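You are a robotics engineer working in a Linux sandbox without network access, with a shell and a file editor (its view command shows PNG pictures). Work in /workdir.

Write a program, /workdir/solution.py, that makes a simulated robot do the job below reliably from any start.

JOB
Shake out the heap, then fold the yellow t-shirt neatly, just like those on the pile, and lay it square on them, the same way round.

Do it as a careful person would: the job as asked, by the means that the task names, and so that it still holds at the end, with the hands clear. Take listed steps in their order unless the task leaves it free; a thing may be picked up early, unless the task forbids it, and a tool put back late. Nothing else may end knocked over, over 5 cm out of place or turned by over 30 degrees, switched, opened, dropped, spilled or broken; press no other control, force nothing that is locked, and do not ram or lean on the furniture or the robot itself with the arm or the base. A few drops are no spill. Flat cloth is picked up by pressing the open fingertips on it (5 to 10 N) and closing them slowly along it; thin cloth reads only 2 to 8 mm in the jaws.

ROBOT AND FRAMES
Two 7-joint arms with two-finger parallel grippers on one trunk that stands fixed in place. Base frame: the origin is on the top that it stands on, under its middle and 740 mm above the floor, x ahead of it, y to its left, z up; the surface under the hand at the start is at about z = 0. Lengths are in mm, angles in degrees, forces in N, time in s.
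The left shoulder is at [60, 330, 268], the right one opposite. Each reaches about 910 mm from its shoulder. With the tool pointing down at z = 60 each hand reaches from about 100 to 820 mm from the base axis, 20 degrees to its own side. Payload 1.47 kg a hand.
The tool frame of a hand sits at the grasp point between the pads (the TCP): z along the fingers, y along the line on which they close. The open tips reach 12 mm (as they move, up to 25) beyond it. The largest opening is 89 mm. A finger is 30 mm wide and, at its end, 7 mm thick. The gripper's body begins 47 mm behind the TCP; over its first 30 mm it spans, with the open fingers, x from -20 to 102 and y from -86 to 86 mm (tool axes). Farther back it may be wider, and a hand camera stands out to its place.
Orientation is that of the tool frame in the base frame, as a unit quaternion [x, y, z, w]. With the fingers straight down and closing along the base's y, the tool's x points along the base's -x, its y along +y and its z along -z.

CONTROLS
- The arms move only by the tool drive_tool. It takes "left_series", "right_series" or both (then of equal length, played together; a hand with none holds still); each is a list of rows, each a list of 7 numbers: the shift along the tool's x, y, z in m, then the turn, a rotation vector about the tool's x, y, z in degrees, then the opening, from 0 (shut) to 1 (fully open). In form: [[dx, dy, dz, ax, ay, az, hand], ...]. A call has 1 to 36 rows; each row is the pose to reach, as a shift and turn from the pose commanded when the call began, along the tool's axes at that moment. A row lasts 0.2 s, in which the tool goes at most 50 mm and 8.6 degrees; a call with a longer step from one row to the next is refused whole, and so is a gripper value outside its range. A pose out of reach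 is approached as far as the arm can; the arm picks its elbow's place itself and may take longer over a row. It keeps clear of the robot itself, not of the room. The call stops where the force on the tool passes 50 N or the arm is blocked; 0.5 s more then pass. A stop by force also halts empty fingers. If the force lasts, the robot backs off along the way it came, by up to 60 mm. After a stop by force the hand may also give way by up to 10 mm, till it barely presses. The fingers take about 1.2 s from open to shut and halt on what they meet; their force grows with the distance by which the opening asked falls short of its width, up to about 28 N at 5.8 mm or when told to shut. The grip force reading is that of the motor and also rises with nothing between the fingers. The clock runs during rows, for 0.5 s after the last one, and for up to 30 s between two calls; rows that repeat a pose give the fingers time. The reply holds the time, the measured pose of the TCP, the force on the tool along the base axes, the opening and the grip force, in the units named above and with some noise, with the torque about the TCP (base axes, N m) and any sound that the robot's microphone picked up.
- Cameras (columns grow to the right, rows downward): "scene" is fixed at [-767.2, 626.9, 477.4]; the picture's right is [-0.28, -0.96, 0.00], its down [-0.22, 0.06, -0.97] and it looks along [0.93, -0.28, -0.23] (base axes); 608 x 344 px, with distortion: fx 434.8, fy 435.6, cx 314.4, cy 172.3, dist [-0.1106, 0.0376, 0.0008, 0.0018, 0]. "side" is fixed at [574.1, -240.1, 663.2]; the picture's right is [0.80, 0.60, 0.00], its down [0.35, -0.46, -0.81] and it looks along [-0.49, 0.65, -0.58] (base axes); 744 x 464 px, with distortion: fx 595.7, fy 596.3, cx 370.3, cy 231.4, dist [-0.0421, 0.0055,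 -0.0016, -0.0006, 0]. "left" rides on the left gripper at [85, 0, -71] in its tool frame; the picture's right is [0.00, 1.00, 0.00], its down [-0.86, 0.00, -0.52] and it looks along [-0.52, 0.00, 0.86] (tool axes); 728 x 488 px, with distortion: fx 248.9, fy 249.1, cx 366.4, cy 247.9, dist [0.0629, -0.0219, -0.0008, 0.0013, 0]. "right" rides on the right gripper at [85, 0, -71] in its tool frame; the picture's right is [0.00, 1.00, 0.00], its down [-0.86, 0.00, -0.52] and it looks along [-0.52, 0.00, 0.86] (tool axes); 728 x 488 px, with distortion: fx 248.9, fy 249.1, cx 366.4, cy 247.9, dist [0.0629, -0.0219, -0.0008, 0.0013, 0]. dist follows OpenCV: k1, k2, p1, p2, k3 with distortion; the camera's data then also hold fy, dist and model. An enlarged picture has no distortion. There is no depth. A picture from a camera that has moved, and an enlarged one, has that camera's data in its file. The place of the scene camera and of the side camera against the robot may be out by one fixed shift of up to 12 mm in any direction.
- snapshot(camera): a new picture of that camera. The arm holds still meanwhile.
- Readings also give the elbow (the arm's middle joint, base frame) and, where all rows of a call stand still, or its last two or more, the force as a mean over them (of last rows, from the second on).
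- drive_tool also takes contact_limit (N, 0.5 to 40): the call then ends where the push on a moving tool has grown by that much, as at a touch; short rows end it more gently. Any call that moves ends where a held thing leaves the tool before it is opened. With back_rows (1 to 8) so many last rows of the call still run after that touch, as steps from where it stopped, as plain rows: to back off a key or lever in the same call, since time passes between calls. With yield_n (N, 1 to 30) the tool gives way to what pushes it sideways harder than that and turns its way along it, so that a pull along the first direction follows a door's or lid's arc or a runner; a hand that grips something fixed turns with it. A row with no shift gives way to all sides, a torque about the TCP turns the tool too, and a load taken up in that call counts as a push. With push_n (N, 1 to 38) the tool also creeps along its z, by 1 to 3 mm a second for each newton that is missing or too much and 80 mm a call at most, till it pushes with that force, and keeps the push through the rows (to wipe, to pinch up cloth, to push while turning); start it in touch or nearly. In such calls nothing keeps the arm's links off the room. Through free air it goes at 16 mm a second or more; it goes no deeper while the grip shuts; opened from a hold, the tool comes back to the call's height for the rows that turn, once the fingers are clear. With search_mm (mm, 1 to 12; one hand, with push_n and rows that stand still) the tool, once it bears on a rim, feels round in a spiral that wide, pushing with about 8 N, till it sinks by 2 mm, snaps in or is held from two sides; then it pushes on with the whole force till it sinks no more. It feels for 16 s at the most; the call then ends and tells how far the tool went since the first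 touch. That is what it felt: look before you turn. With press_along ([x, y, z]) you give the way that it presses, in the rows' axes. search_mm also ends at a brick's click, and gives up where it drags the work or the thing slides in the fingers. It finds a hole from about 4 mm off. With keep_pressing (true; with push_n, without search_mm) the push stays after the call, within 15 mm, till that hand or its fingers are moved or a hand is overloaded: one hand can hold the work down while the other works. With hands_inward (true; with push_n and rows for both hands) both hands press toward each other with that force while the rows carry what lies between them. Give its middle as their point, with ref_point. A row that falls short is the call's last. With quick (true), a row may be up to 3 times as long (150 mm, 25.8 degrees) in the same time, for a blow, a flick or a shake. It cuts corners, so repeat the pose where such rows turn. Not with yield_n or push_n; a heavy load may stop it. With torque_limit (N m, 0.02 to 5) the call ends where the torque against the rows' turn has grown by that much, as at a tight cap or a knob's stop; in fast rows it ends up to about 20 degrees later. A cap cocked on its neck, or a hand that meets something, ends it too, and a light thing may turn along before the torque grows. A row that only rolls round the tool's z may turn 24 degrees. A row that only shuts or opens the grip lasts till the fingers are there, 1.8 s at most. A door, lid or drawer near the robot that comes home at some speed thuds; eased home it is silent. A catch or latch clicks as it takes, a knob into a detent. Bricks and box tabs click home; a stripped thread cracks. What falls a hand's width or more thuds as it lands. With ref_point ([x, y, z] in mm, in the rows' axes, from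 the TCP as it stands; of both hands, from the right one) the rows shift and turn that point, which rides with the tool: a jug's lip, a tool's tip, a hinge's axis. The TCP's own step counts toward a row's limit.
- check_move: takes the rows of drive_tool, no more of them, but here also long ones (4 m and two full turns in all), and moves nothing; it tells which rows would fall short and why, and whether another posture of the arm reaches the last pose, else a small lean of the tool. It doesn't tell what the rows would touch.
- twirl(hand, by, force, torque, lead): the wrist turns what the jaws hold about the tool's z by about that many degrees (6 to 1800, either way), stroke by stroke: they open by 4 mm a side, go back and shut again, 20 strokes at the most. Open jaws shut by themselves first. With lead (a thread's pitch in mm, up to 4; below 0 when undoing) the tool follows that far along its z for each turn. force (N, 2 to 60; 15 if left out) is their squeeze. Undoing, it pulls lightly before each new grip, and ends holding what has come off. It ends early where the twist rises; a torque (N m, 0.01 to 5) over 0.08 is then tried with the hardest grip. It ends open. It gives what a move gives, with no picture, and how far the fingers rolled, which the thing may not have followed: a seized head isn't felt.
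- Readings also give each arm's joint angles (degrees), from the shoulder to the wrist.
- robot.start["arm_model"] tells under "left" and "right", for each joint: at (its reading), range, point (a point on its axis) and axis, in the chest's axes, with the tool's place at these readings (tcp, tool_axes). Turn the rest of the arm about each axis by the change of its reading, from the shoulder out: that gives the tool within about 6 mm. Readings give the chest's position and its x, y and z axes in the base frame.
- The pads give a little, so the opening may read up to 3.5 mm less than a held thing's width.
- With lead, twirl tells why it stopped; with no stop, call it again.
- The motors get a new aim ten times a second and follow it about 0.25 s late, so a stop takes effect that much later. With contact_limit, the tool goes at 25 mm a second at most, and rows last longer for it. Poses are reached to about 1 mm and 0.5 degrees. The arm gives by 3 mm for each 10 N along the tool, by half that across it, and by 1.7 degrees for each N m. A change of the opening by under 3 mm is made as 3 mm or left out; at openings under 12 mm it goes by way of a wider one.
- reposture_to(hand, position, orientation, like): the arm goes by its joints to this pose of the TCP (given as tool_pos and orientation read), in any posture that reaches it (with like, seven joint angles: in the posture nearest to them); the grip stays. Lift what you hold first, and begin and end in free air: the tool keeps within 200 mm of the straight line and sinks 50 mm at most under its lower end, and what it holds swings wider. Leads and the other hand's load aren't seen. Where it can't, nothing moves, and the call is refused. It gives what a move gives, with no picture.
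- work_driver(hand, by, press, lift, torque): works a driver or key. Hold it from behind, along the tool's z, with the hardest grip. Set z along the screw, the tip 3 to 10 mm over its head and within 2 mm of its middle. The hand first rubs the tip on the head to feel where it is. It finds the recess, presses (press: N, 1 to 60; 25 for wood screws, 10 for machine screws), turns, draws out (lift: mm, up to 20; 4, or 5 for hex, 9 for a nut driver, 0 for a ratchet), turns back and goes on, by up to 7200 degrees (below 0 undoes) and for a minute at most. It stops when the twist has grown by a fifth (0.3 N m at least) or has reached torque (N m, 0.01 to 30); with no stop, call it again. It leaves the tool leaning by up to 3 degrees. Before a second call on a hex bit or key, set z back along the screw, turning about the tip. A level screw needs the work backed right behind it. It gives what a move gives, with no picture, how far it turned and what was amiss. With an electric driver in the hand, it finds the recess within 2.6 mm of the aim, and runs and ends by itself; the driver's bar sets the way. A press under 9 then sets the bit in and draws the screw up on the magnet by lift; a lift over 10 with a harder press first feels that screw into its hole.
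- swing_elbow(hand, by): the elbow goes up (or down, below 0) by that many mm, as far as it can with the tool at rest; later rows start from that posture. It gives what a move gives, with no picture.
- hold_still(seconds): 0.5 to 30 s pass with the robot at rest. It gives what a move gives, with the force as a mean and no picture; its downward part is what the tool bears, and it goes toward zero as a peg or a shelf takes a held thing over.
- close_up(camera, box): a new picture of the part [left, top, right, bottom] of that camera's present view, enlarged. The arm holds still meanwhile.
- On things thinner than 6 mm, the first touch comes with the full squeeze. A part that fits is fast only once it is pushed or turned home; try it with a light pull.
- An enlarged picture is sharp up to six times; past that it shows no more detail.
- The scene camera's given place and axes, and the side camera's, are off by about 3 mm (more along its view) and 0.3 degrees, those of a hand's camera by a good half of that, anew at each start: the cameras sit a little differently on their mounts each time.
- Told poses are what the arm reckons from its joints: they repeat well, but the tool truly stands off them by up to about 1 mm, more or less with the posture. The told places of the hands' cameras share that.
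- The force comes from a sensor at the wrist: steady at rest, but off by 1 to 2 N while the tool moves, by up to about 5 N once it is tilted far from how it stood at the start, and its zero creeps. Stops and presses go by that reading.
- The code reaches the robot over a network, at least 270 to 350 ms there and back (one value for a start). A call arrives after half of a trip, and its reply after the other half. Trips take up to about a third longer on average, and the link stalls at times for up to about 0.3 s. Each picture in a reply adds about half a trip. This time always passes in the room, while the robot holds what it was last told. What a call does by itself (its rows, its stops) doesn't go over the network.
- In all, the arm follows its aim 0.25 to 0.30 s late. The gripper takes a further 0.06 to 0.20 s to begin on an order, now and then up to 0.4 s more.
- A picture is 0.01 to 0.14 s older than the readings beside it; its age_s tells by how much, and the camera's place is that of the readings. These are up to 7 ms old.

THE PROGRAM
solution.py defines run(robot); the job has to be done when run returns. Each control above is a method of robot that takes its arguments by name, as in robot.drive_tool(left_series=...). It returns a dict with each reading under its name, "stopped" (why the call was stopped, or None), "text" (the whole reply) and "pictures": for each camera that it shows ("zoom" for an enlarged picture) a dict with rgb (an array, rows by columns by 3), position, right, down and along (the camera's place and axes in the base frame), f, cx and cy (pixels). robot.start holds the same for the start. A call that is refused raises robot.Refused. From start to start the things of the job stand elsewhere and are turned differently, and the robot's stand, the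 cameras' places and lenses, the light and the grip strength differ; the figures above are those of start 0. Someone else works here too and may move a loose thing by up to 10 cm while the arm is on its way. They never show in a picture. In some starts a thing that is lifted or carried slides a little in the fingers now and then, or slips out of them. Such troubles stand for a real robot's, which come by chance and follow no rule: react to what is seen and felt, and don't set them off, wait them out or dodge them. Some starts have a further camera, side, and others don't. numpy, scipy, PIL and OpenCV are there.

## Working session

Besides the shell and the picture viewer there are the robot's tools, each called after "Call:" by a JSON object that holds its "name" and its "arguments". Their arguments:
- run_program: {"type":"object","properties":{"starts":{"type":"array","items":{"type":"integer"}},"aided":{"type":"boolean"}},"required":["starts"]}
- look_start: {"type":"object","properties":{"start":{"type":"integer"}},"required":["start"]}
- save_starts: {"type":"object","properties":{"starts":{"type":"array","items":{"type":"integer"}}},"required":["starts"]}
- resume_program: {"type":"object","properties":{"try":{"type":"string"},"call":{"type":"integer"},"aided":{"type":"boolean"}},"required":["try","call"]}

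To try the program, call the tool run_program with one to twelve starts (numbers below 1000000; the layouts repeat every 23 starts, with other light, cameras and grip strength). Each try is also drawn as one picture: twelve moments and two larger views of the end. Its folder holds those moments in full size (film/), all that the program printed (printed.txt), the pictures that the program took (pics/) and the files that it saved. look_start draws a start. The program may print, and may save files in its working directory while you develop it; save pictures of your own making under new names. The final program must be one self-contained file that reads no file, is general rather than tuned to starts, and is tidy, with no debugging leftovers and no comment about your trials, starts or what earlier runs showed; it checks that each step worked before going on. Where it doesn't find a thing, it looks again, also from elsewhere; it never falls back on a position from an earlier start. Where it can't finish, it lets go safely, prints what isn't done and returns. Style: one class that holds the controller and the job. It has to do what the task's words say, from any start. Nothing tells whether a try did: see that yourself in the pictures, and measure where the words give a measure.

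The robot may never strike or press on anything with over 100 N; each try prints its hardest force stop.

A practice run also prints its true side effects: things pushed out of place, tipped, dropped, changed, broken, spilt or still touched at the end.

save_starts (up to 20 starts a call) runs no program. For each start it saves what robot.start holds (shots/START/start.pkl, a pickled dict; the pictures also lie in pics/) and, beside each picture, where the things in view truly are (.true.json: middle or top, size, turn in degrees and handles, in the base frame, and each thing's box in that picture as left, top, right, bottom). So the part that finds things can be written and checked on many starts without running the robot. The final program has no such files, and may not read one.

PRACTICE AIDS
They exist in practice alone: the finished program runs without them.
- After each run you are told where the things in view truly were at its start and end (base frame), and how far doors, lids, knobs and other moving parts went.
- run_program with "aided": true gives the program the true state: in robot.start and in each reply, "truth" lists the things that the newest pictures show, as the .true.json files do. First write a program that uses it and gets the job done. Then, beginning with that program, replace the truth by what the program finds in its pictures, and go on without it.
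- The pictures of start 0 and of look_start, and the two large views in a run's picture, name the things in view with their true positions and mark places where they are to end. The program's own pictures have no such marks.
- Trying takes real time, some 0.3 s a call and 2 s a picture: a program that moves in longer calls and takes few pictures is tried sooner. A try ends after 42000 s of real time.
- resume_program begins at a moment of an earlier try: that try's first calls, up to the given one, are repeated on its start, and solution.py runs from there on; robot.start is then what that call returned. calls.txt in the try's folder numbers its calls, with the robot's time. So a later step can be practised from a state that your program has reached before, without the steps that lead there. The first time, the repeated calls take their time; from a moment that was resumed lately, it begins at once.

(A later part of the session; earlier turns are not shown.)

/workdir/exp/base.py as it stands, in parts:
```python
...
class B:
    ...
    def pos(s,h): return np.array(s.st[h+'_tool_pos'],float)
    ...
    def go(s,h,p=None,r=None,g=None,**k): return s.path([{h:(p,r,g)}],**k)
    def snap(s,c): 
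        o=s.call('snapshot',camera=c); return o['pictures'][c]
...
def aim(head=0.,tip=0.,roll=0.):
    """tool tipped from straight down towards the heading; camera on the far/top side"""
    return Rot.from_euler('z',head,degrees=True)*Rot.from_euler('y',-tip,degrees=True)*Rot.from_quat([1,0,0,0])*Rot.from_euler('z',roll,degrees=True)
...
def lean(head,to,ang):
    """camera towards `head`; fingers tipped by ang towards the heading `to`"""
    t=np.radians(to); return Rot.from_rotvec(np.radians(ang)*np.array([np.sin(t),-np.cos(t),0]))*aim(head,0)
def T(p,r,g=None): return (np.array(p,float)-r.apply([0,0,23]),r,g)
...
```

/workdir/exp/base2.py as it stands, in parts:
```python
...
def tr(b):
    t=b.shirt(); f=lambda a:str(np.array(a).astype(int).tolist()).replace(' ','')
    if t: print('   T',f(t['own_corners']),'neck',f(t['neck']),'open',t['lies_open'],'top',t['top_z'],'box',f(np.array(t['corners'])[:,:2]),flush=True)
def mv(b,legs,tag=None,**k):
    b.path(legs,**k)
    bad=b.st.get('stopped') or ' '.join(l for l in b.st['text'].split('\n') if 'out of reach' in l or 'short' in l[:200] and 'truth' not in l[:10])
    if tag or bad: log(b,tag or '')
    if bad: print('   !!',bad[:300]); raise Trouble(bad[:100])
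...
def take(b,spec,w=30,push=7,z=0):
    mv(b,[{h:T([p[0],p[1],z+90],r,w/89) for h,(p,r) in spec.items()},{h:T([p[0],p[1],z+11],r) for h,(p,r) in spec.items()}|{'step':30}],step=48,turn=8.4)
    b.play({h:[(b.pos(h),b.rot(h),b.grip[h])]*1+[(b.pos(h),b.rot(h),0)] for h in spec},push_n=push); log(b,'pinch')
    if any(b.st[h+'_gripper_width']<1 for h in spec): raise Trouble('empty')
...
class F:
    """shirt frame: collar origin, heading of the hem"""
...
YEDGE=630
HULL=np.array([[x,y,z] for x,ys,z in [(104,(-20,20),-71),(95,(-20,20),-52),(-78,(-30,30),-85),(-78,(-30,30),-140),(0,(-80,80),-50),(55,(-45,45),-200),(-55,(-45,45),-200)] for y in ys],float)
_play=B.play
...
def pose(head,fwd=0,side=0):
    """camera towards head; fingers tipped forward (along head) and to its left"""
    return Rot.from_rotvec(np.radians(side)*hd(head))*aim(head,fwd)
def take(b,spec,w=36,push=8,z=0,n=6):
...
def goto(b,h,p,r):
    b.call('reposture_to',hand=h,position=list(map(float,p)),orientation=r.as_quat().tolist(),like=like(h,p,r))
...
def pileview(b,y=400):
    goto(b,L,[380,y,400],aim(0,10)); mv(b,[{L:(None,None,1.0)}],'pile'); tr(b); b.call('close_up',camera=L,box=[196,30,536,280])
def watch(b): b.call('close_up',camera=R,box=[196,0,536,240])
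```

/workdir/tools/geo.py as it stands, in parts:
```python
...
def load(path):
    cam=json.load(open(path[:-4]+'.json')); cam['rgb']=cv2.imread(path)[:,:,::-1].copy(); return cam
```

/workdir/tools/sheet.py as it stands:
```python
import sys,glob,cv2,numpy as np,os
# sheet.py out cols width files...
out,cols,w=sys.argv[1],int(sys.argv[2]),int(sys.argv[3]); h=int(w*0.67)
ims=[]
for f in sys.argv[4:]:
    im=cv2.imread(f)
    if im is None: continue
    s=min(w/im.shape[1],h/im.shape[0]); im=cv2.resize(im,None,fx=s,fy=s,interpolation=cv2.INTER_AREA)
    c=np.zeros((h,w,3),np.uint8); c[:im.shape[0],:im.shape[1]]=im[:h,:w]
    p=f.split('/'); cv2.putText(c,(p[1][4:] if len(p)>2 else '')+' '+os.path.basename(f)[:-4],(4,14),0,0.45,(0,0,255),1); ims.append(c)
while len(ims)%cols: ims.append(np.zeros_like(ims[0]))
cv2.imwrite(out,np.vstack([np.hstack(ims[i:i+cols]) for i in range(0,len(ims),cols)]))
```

Call:
{"name": "resume_program", "arguments": {"try": "runs/018_start7", "call": 117, "aided": true}}

```text
start 7: the program ran to its end; ended at 290 s after 20 calls; force stops 1, the hardest at 50 N; side effects: none; picture: runs/019_start7/film.png
truly, at the start (base frame, mm): yellow t-shirt middle [266.0, 172.0, 28.0], its own corners (two of the hem, then the upper outer ends) [[201.0, 181.0, 2.0], [242.0, 99.0, 2.0], [276.0, 76.0, 1.0], [210.0, 247.0, 1.0]], the middle of its top edge [368.0, 167.0, 2.0], 20% lying open; address label middle [495.0, -10.0, 75.0], turned -90.0 degrees; label feeder middle [521.0, -10.0, 38.0], turned -90.0 degrees; folded yellow t-shirt middle [365.0, 474.0, 31.0], turned -89.0 degrees; brown carton left top flap middle [382.0, -175.0, 8.0], turned to 0.0 degrees (shut 90.0, open 0.0); folded yellow t-shirt middle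 [371.0, 474.0, 10.0], turned -89.0 degrees; brown carton front top flap middle [386.0, -205.0, 2.0], turned to 0.0 degrees (shut 90.0, open 0.0); brown carton left wall middle [295.0, -175.0, 8.0], turned to 2.0 degrees (shut 90.0, open 0.0); brown carton middle [295.0, -205.0, 2.0], turned -90.0 degrees; brown carton left bottom flap middle [207.0, -175.0, 8.0], turned to 0.0 degrees (shut 90.0, open 0.0); brown carton front bottom flap middle [204.0, -205.0, 2.0], turned to 0.0 degrees (shut 90.0, open 0.0)
truly, at the end (base frame, mm): yellow t-shirt middle [364.0, 466.0, 45.0], its own corners (two of the hem, then the upper outer ends) [[407.0, 544.0, 48.0], [437.0, 412.0, 50.0], [385.0, 360.0, 1.0], [390.0, 504.0, 47.0]], the middle of its top edge [484.0, 473.0, 30.0], 34% lying open; address label middle [495.0, -10.0, 75.0], turned -90.0 degrees; label feeder middle [521.0, -10.0, 38.0], turned -90.0 degrees; folded yellow t-shirt middle [363.0, 507.0, 31.0], turned -92.0 degrees; brown carton left top flap middle [382.0, -175.0, 8.0], turned to 0.0 degrees (shut 90.0, open 0.0); folded yellow t-shirt middle [369.0, 490.0, 10.0], turned -91.0 degrees; brown carton front top flap middle [386.0, -205.0, 2.0], turned to 0.0 degrees (shut 90.0, open 0.0); brown carton left wall middle [295.0, -175.0, 8.0], turned to 2.0 degrees (shut 90.0, open 0.0)
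truly, parts that move: brown carton left top flap turns from 90 (shut) to 0 (open) degrees: 0 at the start, 0 to 0 on the way, 0 at the end; brown carton front top flap turns from 90 (shut) to 0 (open) degrees: 0 at the start, 0 to 0 on the way, 0 at the end; brown carton left wall turns from 90 (shut) to 0 (open) degrees: 2 at the start, 2 to 2 on the way, 2 at the end; brown carton left bottom flap turns from 90 (shut) to 0 (open) degrees: 0 at the start, 0 to 0 on the way, 0 at the end; brown carton front bottom flap turns from 90 (shut) to 0 (open) degrees: 0 at the start, 0 to 0 on the way, 0 at the end; brown carton back top flap turns from 90 (shut) to 0 (open) degrees: 0 at the start, 0 to 0 on the way, 0 at the end; brown carton back wall turns from 90 (shut) to 0 (open) degrees: 178 at the start, 178 to 178 on the way, 178 at the end; brown carton back bottom flap turns from 90 (shut) to 0 (open) degrees: 0 at the start, 0 to 0 on the way, 0 at the end
[5 271s r67] pinch l[400,303,32]F9 w8.4 r[559,60,260]F0 w88.8 l[12,1,-12,155,36,27,-28] r[-15,50,50,80,37,73,-108]
   T [[426,400,110],[450,354,15],[410,278,16],[407,388,78]] neck [497,372,35] open 0.21 top 162.0 box [[307,261],[505,323],[454,442],[294,443]]
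[13 281s r251] placed l[358,554,81]F3 w7.6 r[559,60,260]F0 w88.8 l[-16,-6,-18,154,-32,28,-6] r[-15,50,51,80,37,73,-108]
   T [[406,545,47],[436,416,50],[385,360,3],[388,509,47]] neck [484,473,33] open 0.33 top 83.0 box [[289,354],[489,396],[432,602],[267,568]]
[19 289s r327] pile l[380,400,400]F0 w88.8 r[559,60,260]F0 w88.8 l[-13,-36,-1,123,2,83,-14] r[-15,50,51,80,37,73,-108]
   T [[407,544,48],[437,412,50],[385,360,1],[390,504,47]] neck [484,473,30] open 0.34 top 84.0 box [[287,352],[491,394],[437,604],[266,567]]
```

```bash
cd /workdir && python3 tools/sheet.py viz/b.png 3 520 $(ls runs/019_start7/pics/*zoom.png | tail -7 | sed '6d')
```

```text
(no output)
```

View /workdir/viz/b.png

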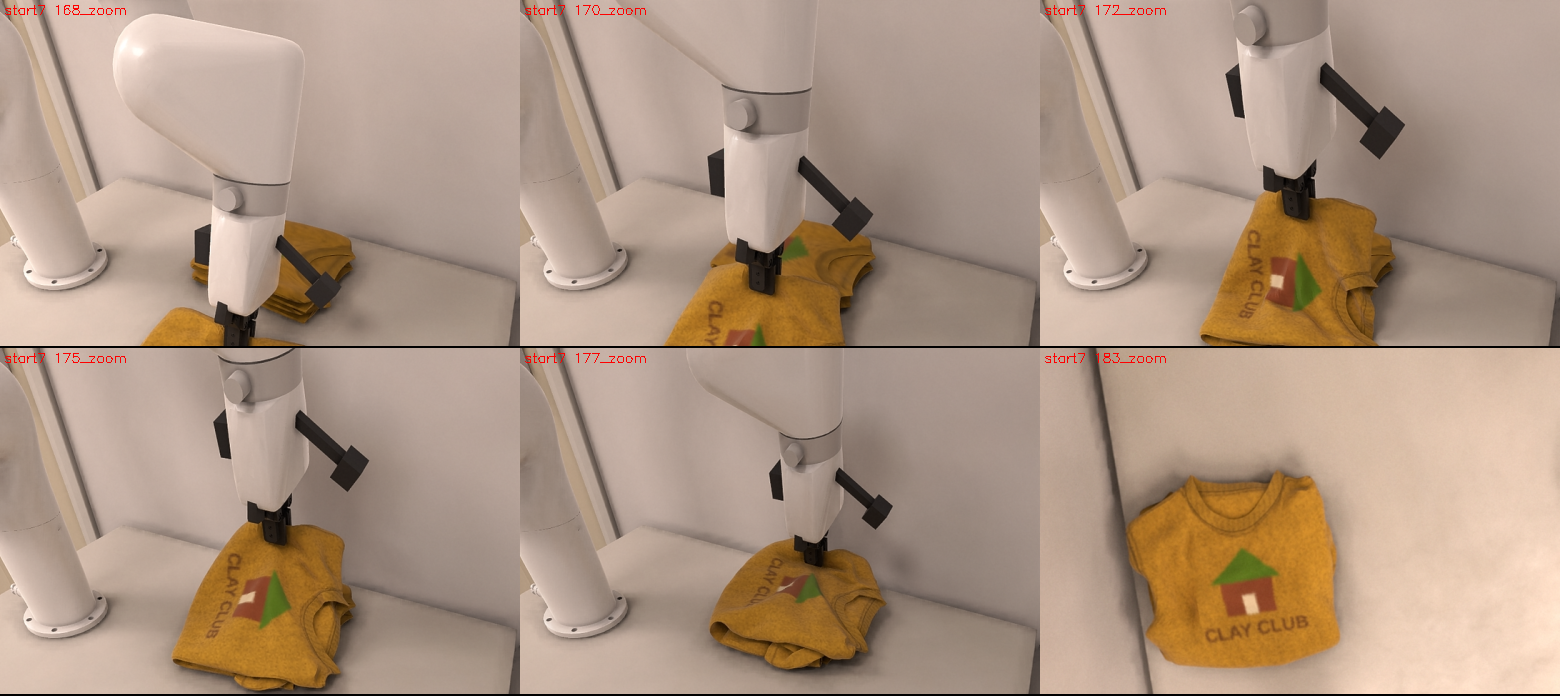

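```bash
cd /workdir && cat >> exp/base2.py <<'EOF'
def variant(tag):
    for k in range(50):
        try: os.mkdir(f'/workdir/exp/claims/{tag}_{k}'); print('VARIANT',k); return k
        except FileExistsError: pass
EOF
mkdir -p exp/claims; cat > exp/e15.py <<'EOF'
def run(robot):
    b=B(robot); b.grip={L:1,R:0.25}; k=variant('e15')
    goto(b,R,[560,40,300],aim(118,62)); b.go(R,g=1)
    if k==0:
        take(b,{L:((398,302),pose(4,0,-15))},w=52,n=1,z=10)
        mv(b,[{L:T([398,280,90],pose(3,0,-10))},{L:T([398,240,200],pose(3,0,-10))},{L:T([385,300,280],pose(-6,0,-10))},{L:T([356,400,275],pose(-6,0,-10))}],'hang',step=25); watch(b); tr(b)
        mv(b,[{L:T([356,405,225],pose(-6,0,-10))}],step=20); watch(b)
        mv(b,[{L:T([356,490,170],pose(-6,0,0))}],step=20); watch(b)
        mv(b,[{L:T([356,545,100],pose(-6,0,10))},{L:T([356,562,55],pose(-6,0,10))}],'placed',step=20); watch(b); tr(b)
    if k==1:
        take(b,{L:((405,112),pose(12,0,15))},w=52,n=1,z=10)
        mv(b,[{L:T([403,135,90],pose(12,0,15))},{L:T([398,190,200],pose(10,0,15))},{L:T([385,330,285],pose(4,0,15))},{L:T([356,550,280],pose(4,0,20))}],'hang',step=25); watch(b); tr(b)
        mv(b,[{L:T([356,545,225],pose(4,0,20))}],step=20); watch(b)
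        mv(b,[{L:T([356,460,170],pose(4,0,20))}],step=20); watch(b)
        mv(b,[{L:T([356,405,100],pose(4,0,20))},{L:T([356,388,55],pose(4,0,15))}],'placed',step=20); watch(b); tr(b)
    if k==2:
        take(b,{L:((400,205),aim(98,0))},w=75,n=2,z=15,push=10)
        mv(b,[{L:T([400,205,80],aim(98,0))}],step=20); watch(b)
        mv(b,[{L:T([400,205,190],aim(98,0))},{L:T([356,476,190],aim(90,0))}],'hang',step=25); watch(b); tr(b)
        mv(b,[{L:T([356,476,110],aim(90,0))}],step=20); watch(b)
        mv(b,[{L:T([356,476,55],aim(90,0))}],'placed',step=20); watch(b); tr(b)
        mv(b,[{L:(b.pos(L)-[0,0,5],None,0.85),'n':5}])
    if k==3:
        take(b,{L:((315,190),lean(98,8,10))},w=52,n=1,z=10)
        mv(b,[{L:T([340,194,100],lean(98,8,5))},{L:T([400,200,230],aim(98,0))},{L:T([420,300,320],aim(90,0))},{L:T([455,476,315],aim(90,0))}],'hang',step=25); watch(b); tr(b)
        mv(b,[{L:T([450,476,250],aim(90,0))}],step=20); watch(b)
        mv(b,[{L:T([345,476,180],aim(90,0))}],step=20); watch(b)
        mv(b,[{L:T([280,476,100],lean(90,180,5))},{L:T([262,476,55],lean(90,180,10))}],'placed',step=20); watch(b); tr(b)
    if k!=2: mv(b,[{L:(None,None,0.4)}])
    mv(b,[{L:(b.pos(L)+[0,0,90],)}])
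    pileview(b); watch(b)
EOF
cat exp/base.py exp/base2.py exp/e15.py > solution.py
```

```text
(no output)
```

Call:
{"name": "resume_program", "arguments": {"try": "runs/018_start7", "call": 117, "aided": true}}

```text
start 7: the program ran to its end; ended at 293 s after 19 calls; force stops 0; side effects: none; picture: runs/020_start7/film.png
truly, at the start (base frame, mm): yellow t-shirt middle [266.0, 172.0, 28.0], its own corners (two of the hem, then the upper outer ends) [[201.0, 181.0, 2.0], [242.0, 99.0, 2.0], [276.0, 76.0, 1.0], [210.0, 247.0, 1.0]], the middle of its top edge [368.0, 167.0, 2.0], 20% lying open; address label middle [495.0, -10.0, 75.0], turned -90.0 degrees; label feeder middle [521.0, -10.0, 38.0], turned -90.0 degrees; folded yellow t-shirt middle [365.0, 474.0, 31.0], turned -89.0 degrees; brown carton left top flap middle [382.0, -175.0, 8.0], turned to 0.0 degrees (shut 90.0, open 0.0); folded yellow t-shirt middle [371.0, 474.0, 10.0], turned -89.0 degrees; brown carton front top flap middle [386.0, -205.0, 2.0], turned to 0.0 degrees (shut 90.0, open 0.0); brown carton left wall middle [295.0, -175.0, 8.0], turned to 2.0 degrees (shut 90.0, open 0.0); brown carton middle [295.0, -205.0, 2.0], turned -90.0 degrees; brown carton left bottom flap middle [207.0, -175.0, 8.0], turned to 0.0 degrees (shut 90.0, open 0.0); brown carton front bottom flap middle [204.0, -205.0, 2.0], turned to 0.0 degrees (shut 90.0, open 0.0)
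truly, at the end (base frame, mm): yellow t-shirt middle [355.0, 457.0, 45.0], its own corners (two of the hem, then the upper outer ends) [[408.0, 551.0, 50.0], [437.0, 372.0, 2.0], [441.0, 279.0, 6.0], [383.0, 511.0, 47.0]], the middle of its top edge [452.0, 442.0, 43.0], 39% lying open; address label middle [495.0, -10.0, 75.0], turned -90.0 degrees; label feeder middle [521.0, -10.0, 38.0], turned -90.0 degrees; folded yellow t-shirt middle [366.0, 476.0, 31.0], turned -90.0 degrees; folded yellow t-shirt middle [371.0, 474.0, 10.0], turned -90.0 degrees; brown carton left top flap middle [382.0, -175.0, 8.0], turned to 0.0 degrees (shut 90.0, open 0.0); brown carton front top flap middle [386.0, -205.0, 2.0], turned to 0.0 degrees (shut 90.0, open 0.0); brown carton left wall middle [295.0, -175.0, 8.0], turned to 2.0 degrees (shut 90.0, open 0.0)
truly, parts that move: brown carton left top flap turns from 90 (shut) to 0 (open) degrees: 0 at the start, 0 to 0 on the way, 0 at the end; brown carton front top flap turns from 90 (shut) to 0 (open) degrees: 0 at the start, 0 to 0 on the way, 0 at the end; brown carton left wall turns from 90 (shut) to 0 (open) degrees: 2 at the start, 2 to 2 on the way, 2 at the end; brown carton left bottom flap turns from 90 (shut) to 0 (open) degrees: 0 at the start, 0 to 0 on the way, 0 at the end; brown carton front bottom flap turns from 90 (shut) to 0 (open) degrees: 0 at the start, 0 to 0 on the way, 0 at the end; brown carton back top flap turns from 90 (shut) to 0 (open) degrees: 0 at the start, 0 to 0 on the way, 0 at the end; brown carton back wall turns from 90 (shut) to 0 (open) degrees: 178 at the start, 178 to 178 on the way, 178 at the end; brown carton back bottom flap turns from 90 (shut) to 0 (open) degrees: 0 at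 the start, 0 to 0 on the way, 0 at the end
VARIANT 0
[5 272s r66] pinch l[400,303,31]F10 w8.4 r[560,40,300]F0 w88.8 l[12,1,-12,155,36,27,-28] r[-10,40,42,77,38,78,-104]
[6 276s r141] hang l[356,404,295]F1 w8.0 r[560,40,300]F0 w88.8 l[4,-33,-19,134,-1,81,-18] r[-10,40,42,77,38,78,-104]
   T [[405,396,244],[437,373,3],[446,283,2],[382,392,210]] neck [470,368,167] open 0.18 top 293.0 box [[440,272],[443,432],[282,463],[305,313]]
[12 284s r293] placed l[356,558,80]F3 w7.6 r[560,40,300]F0 w88.8 l[-8,-6,-29,153,-23,27,-22] r[-10,40,42,78,38,78,-104]
   T [[408,551,48],[437,372,2],[441,279,6],[381,514,46]] neck [451,442,43] open 0.38 top 80.0 box [[435,269],[437,582],[264,575],[295,329]]
[17 292s r364] pile l[380,400,400]F0 w88.8 r[560,40,300]F0 w88.8 l[-13,-36,-1,123,2,83,-14] r[-10,40,42,77,38,78,-104]
   T [[408,551,50],[437,372,2],[441,279,6],[383,511,47]] neck [452,442,43] open 0.39 top 79.0 box [[435,269],[441,581],[263,576],[288,335]]
```

Call:
{"name": "resume_program", "arguments": {"try": "runs/018_start7", "call": 117, "aided": true}}

```text
start 7: the program ran to its end; ended at 294 s after 19 calls; force stops 0; side effects: none; picture: runs/021_start7/film.png
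truly, at the start (base frame, mm): yellow t-shirt middle [266.0, 172.0, 28.0], its own corners (two of the hem, then the upper outer ends) [[201.0, 181.0, 2.0], [242.0, 99.0, 2.0], [276.0, 76.0, 1.0], [210.0, 247.0, 1.0]], the middle of its top edge [368.0, 167.0, 2.0], 20% lying open; address label middle [495.0, -10.0, 75.0], turned -90.0 degrees; label feeder middle [521.0, -10.0, 38.0], turned -90.0 degrees; folded yellow t-shirt middle [365.0, 474.0, 31.0], turned -89.0 degrees; brown carton left top flap middle [382.0, -175.0, 8.0], turned to 0.0 degrees (shut 90.0, open 0.0); folded yellow t-shirt middle [371.0, 474.0, 10.0], turned -89.0 degrees; brown carton front top flap middle [386.0, -205.0, 2.0], turned to 0.0 degrees (shut 90.0, open 0.0); brown carton left wall middle [295.0, -175.0, 8.0], turned to 2.0 degrees (shut 90.0, open 0.0); brown carton middle [295.0, -205.0, 2.0], turned -90.0 degrees; brown carton left bottom flap middle [207.0, -175.0, 8.0], turned to 0.0 degrees (shut 90.0, open 0.0); brown carton front bottom flap middle [204.0, -205.0, 2.0], turned to 0.0 degrees (shut 90.0, open 0.0)
truly, at the end (base frame, mm): yellow t-shirt middle [364.0, 462.0, 56.0], its own corners (two of the hem, then the upper outer ends) [[421.0, 471.0, 48.0], [427.0, 434.0, 51.0], [371.0, 380.0, 58.0], [421.0, 444.0, 50.0]], the middle of its top edge [470.0, 447.0, 43.0], 28% lying open; address label middle [495.0, -10.0, 75.0], turned -90.0 degrees; label feeder middle [521.0, -10.0, 38.0], turned -90.0 degrees; folded yellow t-shirt middle [366.0, 476.0, 31.0], turned -90.0 degrees; folded yellow t-shirt middle [371.0, 474.0, 10.0], turned -90.0 degrees; brown carton left top flap middle [382.0, -175.0, 8.0], turned to 0.0 degrees (shut 90.0, open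 0.0); brown carton front top flap middle [386.0, -205.0, 2.0], turned to 0.0 degrees (shut 90.0, open 0.0); brown carton left wall middle [295.0, -175.0, 8.0], turned to 2.0 degrees (shut 90.0, open 0.0)
truly, parts that move: brown carton left top flap turns from 90 (shut) to 0 (open) degrees: 0 at the start, 0 to 0 on the way, 0 at the end; brown carton front top flap turns from 90 (shut) to 0 (open) degrees: 0 at the start, 0 to 0 on the way, 0 at the end; brown carton left wall turns from 90 (shut) to 0 (open) degrees: 2 at the start, 2 to 2 on the way, 2 at the end; brown carton left bottom flap turns from 90 (shut) to 0 (open) degrees: 0 at the start, 0 to 0 on the way, 0 at the end; brown carton front bottom flap turns from 90 (shut) to 0 (open) degrees: 0 at the start, 0 to 0 on the way, 0 at the end; brown carton back top flap turns from 90 (shut) to 0 (open) degrees: 0 at the start, 0 to 0 on the way, 0 at the end; brown carton back wall turns from 90 (shut) to 0 (open) degrees: 178 at the start, 178 to 178 on the way, 178 at the end; brown carton back bottom flap turns from 90 (shut) to 0 (open) degrees: 0 at the start, 0 to 0 on the way, 0 at the end
VARIANT 1
[5 272s r60] pinch l[408,110,33]F9 w6.4 r[560,40,300]F1 w88.8 l[28,17,9,130,-18,46,63] r[-11,40,43,78,37,78,-103]
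[6 278s r142] hang l[356,544,296]F0 w5.6 r[560,40,300]F0 w88.8 l[6,-32,-24,135,-33,74,-2] r[-11,40,43,78,37,78,-103]
   T [[421,469,49],[419,533,215],[372,548,281],[421,443,52]] neck [450,523,183] open 0.15 top 298.0 box [[289,501],[421,443],[472,575],[279,535]]
[12 286s r256] placed l[357,382,78]F3 w5.6 r[560,40,300]F0 w88.8 l[13,-16,-16,161,-32,39,27] r[-11,40,43,78,37,78,-103]
   T [[421,471,48],[426,430,51],[373,386,63],[421,443,49]] neck [470,447,43] open 0.28 top 89.0 box [[278,366],[475,384],[468,568],[261,534]]
[17 293s r317] pile l[380,400,400]F0 w88.8 r[560,40,300]F1 w88.8 l[-13,-36,-1,123,2,83,-13] r[-11,40,43,78,37,78,-103]
   T [[421,471,48],[427,434,51],[371,380,58],[421,444,50]] neck [470,447,43] open 0.28 top 87.0 box [[277,367],[475,384],[472,565],[261,537]]
```

Call:
{"name": "resume_program", "arguments": {"try": "runs/018_start7", "call": 117, "aided": true}}

```text
start 7: the program crashed; ended at 279 s after 8 calls; force stops 0; side effects: none; picture: runs/022_start7/film.png
truly, at the start (base frame, mm): yellow t-shirt middle [266.0, 172.0, 28.0], its own corners (two of the hem, then the upper outer ends) [[201.0, 181.0, 2.0], [242.0, 99.0, 2.0], [276.0, 76.0, 1.0], [210.0, 247.0, 1.0]], the middle of its top edge [368.0, 167.0, 2.0], 20% lying open; address label middle [495.0, -10.0, 75.0], turned -90.0 degrees; label feeder middle [521.0, -10.0, 38.0], turned -90.0 degrees; folded yellow t-shirt middle [365.0, 474.0, 31.0], turned -89.0 degrees; brown carton left top flap middle [382.0, -175.0, 8.0], turned to 0.0 degrees (shut 90.0, open 0.0); folded yellow t-shirt middle [371.0, 474.0, 10.0], turned -89.0 degrees; brown carton front top flap middle [386.0, -205.0, 2.0], turned to 0.0 degrees (shut 90.0, open 0.0); brown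 carton left wall middle [295.0, -175.0, 8.0], turned to 2.0 degrees (shut 90.0, open 0.0); brown carton middle [295.0, -205.0, 2.0], turned -90.0 degrees; brown carton left bottom flap middle [207.0, -175.0, 8.0], turned to 0.0 degrees (shut 90.0, open 0.0); brown carton front bottom flap middle [204.0, -205.0, 2.0], turned to 0.0 degrees (shut 90.0, open 0.0)
truly, at the end (base frame, mm): yellow t-shirt middle [402.0, 203.0, 13.0], its own corners (two of the hem, then the upper outer ends) [[449.0, 270.0, 6.0], [473.0, 168.0, 10.0], [426.0, 95.0, 19.0], [430.0, 226.0, 5.0]], the middle of its top edge [529.0, 196.0, 2.0], 35% lying open; address label middle [495.0, -10.0, 75.0], turned -90.0 degrees; label feeder middle [521.0, -10.0, 38.0], turned -90.0 degrees; folded yellow t-shirt middle [366.0, 476.0, 31.0], turned -90.0 degrees; folded yellow t-shirt middle [371.0, 474.0, 10.0], turned -90.0 degrees; brown carton left top flap middle [382.0, -175.0, 8.0], turned to 0.0 degrees (shut 90.0, open 0.0); brown carton left wall middle [295.0, -175.0, 8.0], turned to 2.0 degrees (shut 90.0, open 0.0); brown carton front top flap middle [386.0, -205.0, 2.0], turned to 0.0 degrees (shut 90.0, open 0.0); brown carton middle [295.0, -205.0, 2.0], turned -90.0 degrees; brown carton left bottom flap middle [207.0, -175.0, 8.0], turned to 0.0 degrees (shut 90.0, open 0.0)
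truly, parts that move: brown carton left top flap turns from 90 (shut) to 0 (open) degrees: 0 at the start, 0 to 0 on the way, 0 at the end; brown carton front top flap turns from 90 (shut) to 0 (open) degrees: 0 at the start, 0 to 0 on the way, 0 at the end; brown carton left wall turns from 90 (shut) to 0 (open) degrees: 2 at the start, 2 to 2 on the way, 2 at the end; brown carton left bottom flap turns from 90 (shut) to 0 (open) degrees: 0 at the start, 0 to 0 on the way, 0 at the end; brown carton front bottom flap turns from 90 (shut) to 0 (open) degrees: 0 at the start, 0 to 0 on the way, 0 at the end; brown carton back top flap turns from 90 (shut) to 0 (open) degrees: 0 at the start, 0 to 0 on the way, 0 at the end; brown carton back wall turns from 90 (shut) to 0 (open) degrees: 178 at the start, 178 to 178 on the way, 178 at the end; brown carton back bottom flap turns from 90 (shut) to 0 (open) degrees: 0 at the start, 0 to 0 on the way, 0 at the end
VARIANT 2
[5 272s r24] pinch l[401,206,37]F0 w0.0 r[560,40,300]F0 w88.8 l[18,3,2,151,0,26,118] r[-11,40,43,78,37,78,-103]
[7 278s r50] pinch l[400,206,36]F0 w0.0 r[560,40,300]F0 w88.8 l[18,3,2,151,0,26,118] r[-11,40,43,78,37,78,-103]
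Traceback (most recent call last):
  File "solution.py", line 191, in run
    take(b,{L:((400,205),aim(98,0))},w=75,n=2,z=15,push=10)
    ~~~~^^^^^^^^^^^^^^^^^^^^^^^^^^^^^^^^^^^^^^^^^^^^^^^^^^^
  File "solution.py", line 167, in take
    _take(b,spec,**k)
    ~~~~~^^^^^^^^^^^^
  File "solution.py", line 145, in take
    mv(b,[{h:(b.pos(h)+[0,0,10],) for h in todo},{h:(None,None,w/89) for h in todo}|{'n':3}])
    ~~^^^^^^^^^^^^^^^^^^^^^^^^^^^^^^^^^^^^^^^^^^^^^^^^^^^^^^^^^^^^^^^^^^^^^^^^^^^^^^^^^^^^^^^
  File "solution.py", line 94, in mv
    b.path(legs,**k)
    ~~~~~~^^^^^^^^^^
  File "solution.py", line 56, in path
    return s.play(tr,**k)
           ~~~~~~^^^^^^^^
  File "solution.py", line 132, in play
    return _play(s,tracks,**k)
  File "solution.py", line 34, in play
    s.call('drive_tool',**a,**k)
    ~~~~~~^^^^^^^^^^^^^^^^^^^^^^
  File "solution.py", line 19, in call
    out=getattr(s.r,name)(**k); s.n+=1
Refused: 1.0674157303370786 is not a number from 0 to 1
```

Call:
{"name": "resume_program", "arguments": {"try": "runs/018_start7", "call": 117, "aided": true}}

```text
start 7: the program ran to its end; ended at 298 s after 19 calls; force stops 0; side effects: none; picture: runs/023_start7/film.png
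truly, at the start (base frame, mm): yellow t-shirt middle [266.0, 172.0, 28.0], its own corners (two of the hem, then the upper outer ends) [[201.0, 181.0, 2.0], [242.0, 99.0, 2.0], [276.0, 76.0, 1.0], [210.0, 247.0, 1.0]], the middle of its top edge [368.0, 167.0, 2.0], 20% lying open; address label middle [495.0, -10.0, 75.0], turned -90.0 degrees; label feeder middle [521.0, -10.0, 38.0], turned -90.0 degrees; folded yellow t-shirt middle [365.0, 474.0, 31.0], turned -89.0 degrees; brown carton left top flap middle [382.0, -175.0, 8.0], turned to 0.0 degrees (shut 90.0, open 0.0); folded yellow t-shirt middle [371.0, 474.0, 10.0], turned -89.0 degrees; brown carton front top flap middle [386.0, -205.0, 2.0], turned to 0.0 degrees (shut 90.0, open 0.0); brown carton left wall middle [295.0, -175.0, 8.0], turned to 2.0 degrees (shut 90.0, open 0.0); brown carton middle [295.0, -205.0, 2.0], turned -90.0 degrees; brown carton left bottom flap middle [207.0, -175.0, 8.0], turned to 0.0 degrees (shut 90.0, open 0.0); brown carton front bottom flap middle [204.0, -205.0, 2.0], turned to 0.0 degrees (shut 90.0, open 0.0)
truly, at the end (base frame, mm): yellow t-shirt middle [371.0, 477.0, 61.0], its own corners (two of the hem, then the upper outer ends) [[431.0, 510.0, 49.0], [390.0, 495.0, 43.0], [421.0, 377.0, 38.0], [416.0, 547.0, 43.0]], the middle of its top edge [437.0, 451.0, 43.0], 28% lying open; address label middle [495.0, -10.0, 75.0], turned -90.0 degrees; label feeder middle [521.0, -10.0, 38.0], turned -90.0 degrees; folded yellow t-shirt middle [366.0, 476.0, 31.0], turned -90.0 degrees; folded yellow t-shirt middle [371.0, 474.0, 10.0], turned -90.0 degrees; brown carton left top flap middle [382.0, -175.0, 8.0], turned to 0.0 degrees (shut 90.0, open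 0.0); brown carton front top flap middle [386.0, -205.0, 2.0], turned to 0.0 degrees (shut 90.0, open 0.0); brown carton left wall middle [295.0, -175.0, 8.0], turned to 2.0 degrees (shut 90.0, open 0.0)
truly, parts that move: brown carton left top flap turns from 90 (shut) to 0 (open) degrees: 0 at the start, 0 to 0 on the way, 0 at the end; brown carton front top flap turns from 90 (shut) to 0 (open) degrees: 0 at the start, 0 to 0 on the way, 0 at the end; brown carton left wall turns from 90 (shut) to 0 (open) degrees: 2 at the start, 2 to 2 on the way, 2 at the end; brown carton left bottom flap turns from 90 (shut) to 0 (open) degrees: 0 at the start, 0 to 0 on the way, 0 at the end; brown carton front bottom flap turns from 90 (shut) to 0 (open) degrees: 0 at the start, 0 to 0 on the way, 0 at the end; brown carton back top flap turns from 90 (shut) to 0 (open) degrees: 0 at the start, 0 to 0 on the way, 0 at the end; brown carton back wall turns from 90 (shut) to 0 (open) degrees: 178 at the start, 178 to 178 on the way, 178 at the end; brown carton back bottom flap turns from 90 (shut) to 0 (open) degrees: 0 at the start, 0 to 0 on the way, 0 at the end
VARIANT 3
[5 273s r39] pinch l[314,189,32]F6 w3.6 r[560,40,300]F0 w88.8 l[15,-11,15,171,-16,12,144] r[-11,40,43,78,37,78,-103]
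[6 279s r101] hang l[454,476,337]F1 w3.6 r[560,40,300]F0 w88.8 l[10,-13,-27,111,-6,80,75] r[-11,40,43,78,37,78,-103]
   T [[442,495,98],[392,486,99],[421,370,84],[417,544,77]] neck [454,445,87] open 0.14 top 328.0 box [[476,394],[530,520],[392,549],[408,371]]
[12 287s r206] placed l[266,476,79]F1 w3.6 r[560,40,300]F0 w88.8 l[-1,-24,-34,163,-24,49,77] r[-11,40,43,78,37,78,-103]
   T [[430,510,50],[390,495,43],[421,377,39],[416,547,43]] neck [436,451,43] open 0.27 top 112.0 box [[456,383],[468,557],[295,563],[255,422]]
[17 296s r257] pile l[381,400,400]F0 w88.8 r[560,40,300]F0 w88.8 l[-13,-35,-1,123,2,83,-13] r[-11,40,43,78,37,78,-103]
   T [[431,510,49],[390,495,43],[421,377,38],[416,547,43]] neck [437,451,43] open 0.28 top 105.0 box [[256,421],[457,382],[472,561],[278,546]]
```

```bash
cd /workdir; f=""; for r in 020 021 023; do f="$f $(ls runs/${r}_start7/pics/*zoom.png | tail -6 | sed -n '1p;3p;4p;5p')"; done; python3 tools/sheet.py viz/b.png 4 420 $f
```

```text
(no output)
```

View /workdir/viz/b.png

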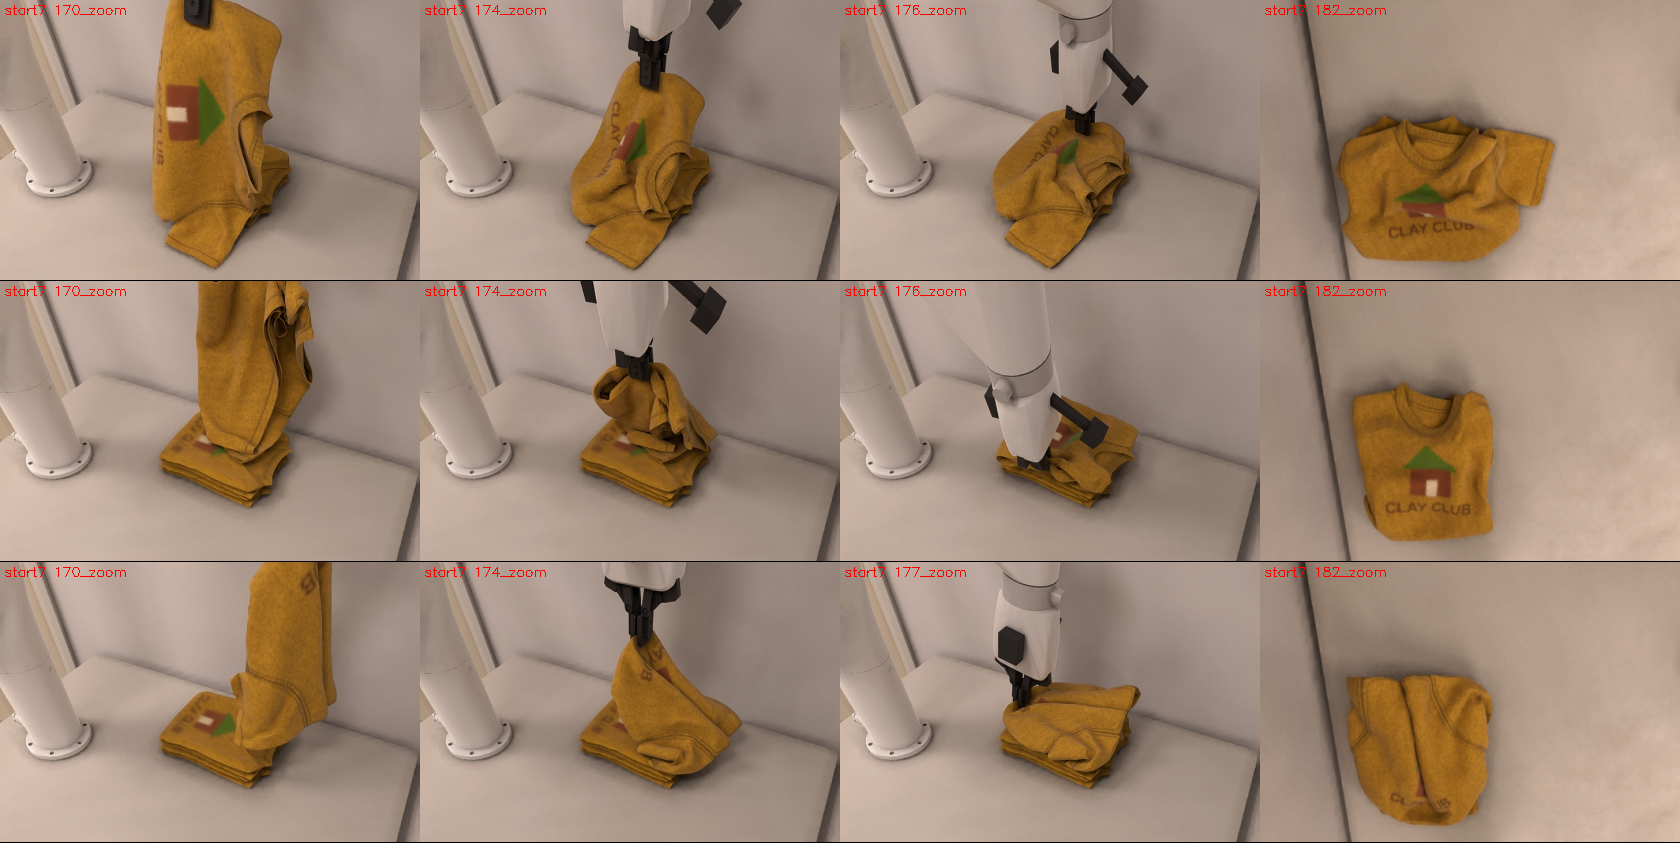

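```bash
cd /workdir && python3 - <<'EOF'
import json,glob,numpy as np
for s in range(23):
    th={}
    for f in glob.glob(f'shots/{s}/pics/*.true.json'):
        for t in json.load(open(f))['things']:
            if t['name']=='folded yellow t-shirt' and t['centre'][2]>20: th['p']=t
            if t['name']=='label feeder': th['f']=t
            if t['name']=='yellow t-shirt': th['h']=t
    if 'p' not in th: print(s,'no pile'); continue
    p=np.array(th['p']['centre'][:2]); a=np.radians(th['p']['yaw']+90); v=np.array([-np.sin(a),np.cos(a)])
    e=p-92*v; d=e-[60,-330]; l=p+85*v-[60,330]
    gap=abs(np.cross(d/np.linalg.norm(d),[0,660]))
    print(s,p,'yaw',th['p']['yaw']+90,'feeder',th.get('f',{}).get('centre',[0,0])[:2],'heap',th.get('h',{}).get('centre',[0,0])[:2],'Rdist %.0f'%np.linalg.norm(d),'lineToLbase %.0f'%gap,'Ldist %.0f'%np.linalg.norm(l))
EOF
```

```text
0 [235. 574.] yaw 8.0 feeder [521.0, 90.0] heap [343.0, 320.0] Rdist 834 lineToLbase 149 Ldist 366
1 [231. 581.] yaw 0.0 feeder [521.0, 90.0] heap [294.0, 294.0] Rdist 837 lineToLbase 135 Ldist 377
2 [266. 489.] yaw -3.0 feeder [521.0, -10.0] heap [246.0, 215.0] Rdist 754 lineToLbase 176 Ldist 322
3 [277. 376.] yaw 5.0 feeder [521.0, -110.0] heap [260.0, 105.0] Rdist 654 lineToLbase 227 Ldist 247
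4 [289. 577.] yaw 10.0 feeder [521.0, 90.0] heap [296.0, 288.0] Rdist 852 lineToLbase 190 Ldist 394
5 [318. 478.] yaw 2.0 feeder [521.0, -10.0] heap [245.0, 215.0] Rdist 762 lineToLbase 226 Ldist 345
6 [338. 601.] yaw 0.0 feeder [521.0, 90.0] heap [263.0, 307.0] Rdist 884 lineToLbase 208 Ldist 452
7 [365. 474.] yaw 1.0 feeder [521.0, -10.0] heap [266.0, 172.0] Rdist 775 lineToLbase 261 Ldist 380
8 [246. 481.] yaw -4.0 feeder [521.0, -10.0] heap [315.0, 195.0] Rdist 741 lineToLbase 160 Ldist 304
9 [325. 374.] yaw 7.0 feeder [521.0, -110.0] heap [260.0, 129.0] Rdist 672 lineToLbase 271 Ldist 285
10 [177. 584.] yaw -6.0 feeder [521.0, 90.0] heap [305.0, 305.0] Rdist 829 lineToLbase 85 Ldist 361
11 [282. 375.] yaw 5.0 feeder [521.0, -110.0] heap [230.0, 109.0] Rdist 655 lineToLbase 232 Ldist 251
12 [371. 363.] yaw 8.0 feeder [521.0, -110.0] heap [233.0, 98.0] Rdist 683 lineToLbase 313 Ldist 321
13 [251. 484.] yaw -5.0 feeder [521.0, -10.0] heap [323.0, 189.0] Rdist 745 lineToLbase 162 Ldist 310
14 [251. 435.] yaw -6.0 feeder [521.0, -60.0] heap [220.0, 157.0] Rdist 698 lineToLbase 172 Ldist 275
15 [325. 370.] yaw 3.0 feeder [521.0, -110.0] heap [226.0, 111.0] Rdist 665 lineToLbase 268 Ldist 289
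16 [297. 431.] yaw 3.0 feeder [521.0, -60.0] heap [268.0, 178.0] Rdist 711 lineToLbase 224 Ldist 298
17 [329. 574.] yaw 10.0 feeder [521.0, 90.0] heap [261.0, 304.0] Rdist 862 lineToLbase 218 Ldist 415
18 [270. 380.] yaw 0.0 feeder [521.0, -110.0] heap [328.0, 137.0] Rdist 653 lineToLbase 212 Ldist 250
19 [367. 390.] yaw 2.0 feeder [521.0, -110.0] heap [341.0, 138.0] Rdist 700 lineToLbase 292 Ldist 337
20 [320. 371.] yaw -1.0 feeder [521.0, -110.0] heap [263.0, 87.0] Rdist 662 lineToLbase 258 Ldist 290
21 [349. 379.] yaw -6.0 feeder [521.0, -110.0] heap [293.0, 126.0] Rdist 678 lineToLbase 272 Ldist 326
22 [208. 573.] yaw 7.0 feeder [521.0, 90.0] heap [340.0, 347.0] Rdist 827 lineToLbase 127 Ldist 355<stdin>:12: DeprecationWarning: Arrays of 2-dimensional vectors are deprecated. Use arrays of 3-dimensional vectors instead. (deprecated in NumPy 2.0)
```

```bash
cd /workdir && python3 -c "
import pickle;s=pickle.load(open('shots/7/start.pkl','rb'));print({k:(np.round(v['position']) if 0 else v['position']) for k,v in s['pictures'].items()})"; cat > exp/e16.py <<'EOF'
def run(robot):
    b=B(robot); b.grip={L:1,R:0.25}
    def shots():
        b.snap(L); b.snap(R)
    take(b,{L:((398,302),pose(4,0,-15)),R:((405,112),pose(12,0,20))},w=52,n=1,z=6)
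    def at(c,th,z,tl,t2,half=93):
        f=F(c,th); return {L:T(f(0,half,z),pose(th,0,tl)),R:T(f(0,-half,z),pose(th+8,0,t2))}
    mv(b,[at([401,207],4,70,-15,25)],'up',step=20); shots()
    mv(b,[at([401,207],4,150,-15,30)],'up',step=25); shots(); tr(b)
    mv(b,[at([356,476],-4,150,0,40)],'over',step=30); shots()
    mv(b,[at([356,476],-4,95,3,40)],step=20); shots()
    mv(b,[at([356,476],-4,55,5,40)],'placed',step=15); shots(); tr(b)
    mv(b,[{L:(None,None,0.4),R:(None,None,0.3)}])
    mv(b,[{L:(b.pos(L)+[0,0,20],),R:(b.pos(R)+[0,-25,15],)},{L:(b.pos(L)+[0,0,90],),R:(b.pos(R)+[0,-100,90],)}])
    goto(b,R,[560,40,300],aim(118,62)); b.go(R,g=1)
    pileview(b); watch(b)
EOF
cat exp/base.py exp/base2.py exp/e16.py > solution.py
```

```text
{'scene': array([ 364.8, -449.4,  491.6]), 'right': array([377.9,   4.4, 368. ]), 'left': array([245.3, 491.3, 437.9]), 'side': array([457.4, 401.2, 925. ])}
```

Call:
{"name": "resume_program", "arguments": {"try": "runs/018_start7", "call": 117, "aided": true}}

```text
start 7: the program crashed; ended at 274 s after 10 calls; force stops 0; side effects: cs shirt is still touched; picture: runs/024_start7/film.png
truly, at the start (base frame, mm): yellow t-shirt middle [266.0, 172.0, 28.0], its own corners (two of the hem, then the upper outer ends) [[201.0, 181.0, 2.0], [242.0, 99.0, 2.0], [276.0, 76.0, 1.0], [210.0, 247.0, 1.0]], the middle of its top edge [368.0, 167.0, 2.0], 20% lying open; address label middle [495.0, -10.0, 75.0], turned -90.0 degrees; label feeder middle [521.0, -10.0, 38.0], turned -90.0 degrees; folded yellow t-shirt middle [365.0, 474.0, 31.0], turned -89.0 degrees; brown carton left top flap middle [382.0, -175.0, 8.0], turned to 0.0 degrees (shut 90.0, open 0.0); folded yellow t-shirt middle [371.0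, 474.0, 10.0], turned -89.0 degrees; brown carton front top flap middle [386.0, -205.0, 2.0], turned to 0.0 degrees (shut 90.0, open 0.0); brown carton left wall middle [295.0, -175.0, 8.0], turned to 2.0 degrees (shut 90.0, open 0.0); brown carton middle [295.0, -205.0, 2.0], turned -90.0 degrees; brown carton left bottom flap middle [207.0, -175.0, 8.0], turned to 0.0 degrees (shut 90.0, open 0.0); brown carton front bottom flap middle [204.0, -205.0, 2.0], turned to 0.0 degrees (shut 90.0, open 0.0)
truly, at the end (base frame, mm): yellow t-shirt middle [402.0, 204.0, 135.0], its own corners (two of the hem, then the upper outer ends) [[443.0, 289.0, 132.0], [471.0, 158.0, 115.0], [431.0, 111.0, 160.0], [430.0, 248.0, 132.0]], the middle of its top edge [493.0, 205.0, 86.0], 29% lying open; address label middle [495.0, -10.0, 75.0], turned -90.0 degrees; label feeder middle [521.0, -10.0, 38.0], turned -90.0 degrees; folded yellow t-shirt middle [366.0, 476.0, 31.0], turned -90.0 degrees; folded yellow t-shirt middle [371.0, 474.0, 10.0], turned -90.0 degrees; brown carton left top flap middle [382.0, -175.0, 8.0], turned to 0.0 degrees (shut 90.0, open 0.0); brown carton left wall middle [295.0, -175.0, 8.0], turned to 2.0 degrees (shut 90.0, open 0.0); brown carton front top flap middle [386.0, -205.0, 2.0], turned to 0.0 degrees (shut 90.0, open 0.0); brown carton middle [295.0, -205.0, 2.0], turned -90.0 degrees; brown carton left bottom flap middle [207.0, -175.0, 8.0], turned to 0.0 degrees (shut 90.0, open 0.0); brown carton front bottom flap middle [204.0, -205.0, 2.0], turned to 0.0 degrees (shut 90.0, open 0.0)
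truly, parts that move: brown carton left top flap turns from 90 (shut) to 0 (open) degrees: 0 at the start, 0 to 0 on the way, 0 at the end; brown carton front top flap turns from 90 (shut) to 0 (open) degrees: 0 at the start, 0 to 0 on the way, 0 at the end; brown carton left wall turns from 90 (shut) to 0 (open) degrees: 2 at the start, 2 to 2 on the way, 2 at the end; brown carton left bottom flap turns from 90 (shut) to 0 (open) degrees: 0 at the start, 0 to 0 on the way, 0 at the end; brown carton front bottom flap turns from 90 (shut) to 0 (open) degrees: 0 at the start, 0 to 0 on the way, 0 at the end; brown carton back top flap turns from 90 (shut) to 0 (open) degrees: 0 at the start, 0 to 0 on the way, 0 at the end; brown carton back wall turns from 90 (shut) to 0 (open) degrees: 178 at the start, 178 to 178 on the way, 178 at the end; brown carton back bottom flap turns from 90 (shut) to 0 (open) degrees: 0 at the start, 0 to 0 on the way, 0 at the end
[4 268s r49] pinch l[399,303,31]F10 w9.2 r[406,111,32]F8 w7.6 l[12,2,-12,154,36,28,-28] r[31,30,18,118,20,23,16]
[5 270s r79] up l[393,305,88]F4 w8.4 r[408,105,85]F4 w7.2 l[10,-11,-12,155,21,37,-16] r[24,23,24,121,27,27,10]
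[8 273s r122] up l[394,305,172]F4 w8.4 r[410,104,170]F4 w7.2 l[6,-23,-10,150,14,54,-7] r[20,13,26,119,32,37,8]
   T [[442,289,132],[471,158,114],[432,111,160],[430,249,131]] neck [489,205,84] open 0.28 top 172.0 box [[334,85],[517,126],[472,333],[290,297]]
Traceback (most recent call last):
  File "solution.py", line 184, in run
    mv(b,[at([356,476],-4,150,0,40)],'over',step=30); shots()
    ~~^^^^^^^^^^^^^^^^^^^^^^^^^^^^^^^^^^^^^^^^^^^^^^
  File "solution.py", line 94, in mv
    b.path(legs,**k)
    ~~~~~~^^^^^^^^^^
  File "solution.py", line 56, in path
    return s.play(tr,**k)
           ~~~~~~^^^^^^^^
  File "solution.py", line 131, in play
    if P[:,0].max()>712 or P[:,1].max()>YEDGE+10 or P[:,2].min()<10: raise Trouble(f'guard {h} {np.round(p)} {np.round(P.max(0))} {P[:,2].min()}')
                                                                     ^^^^^^^^^^^^^^^^^^^^^^^^^^^^^^^^^^^^^^^^^^^^^^^^^^^^^^^^^^^^^^^^^^^^^^^^^^^^^
<run_path>.Trouble: guard left [362. 569. 173.] [468. 649. 373.] 223.0
```

```bash
cd /workdir && sed -i 's/(0,(-80,80),-50)/(0,(-52,52),-50)/' exp/base2.py && sed -i "s/        b.snap(L); b.snap(R)/        b.snap('scene'); b.snap(L)/" exp/e16.py && cat exp/base.py exp/base2.py exp/e16.py > solution.py
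```

```text
(no output)
```

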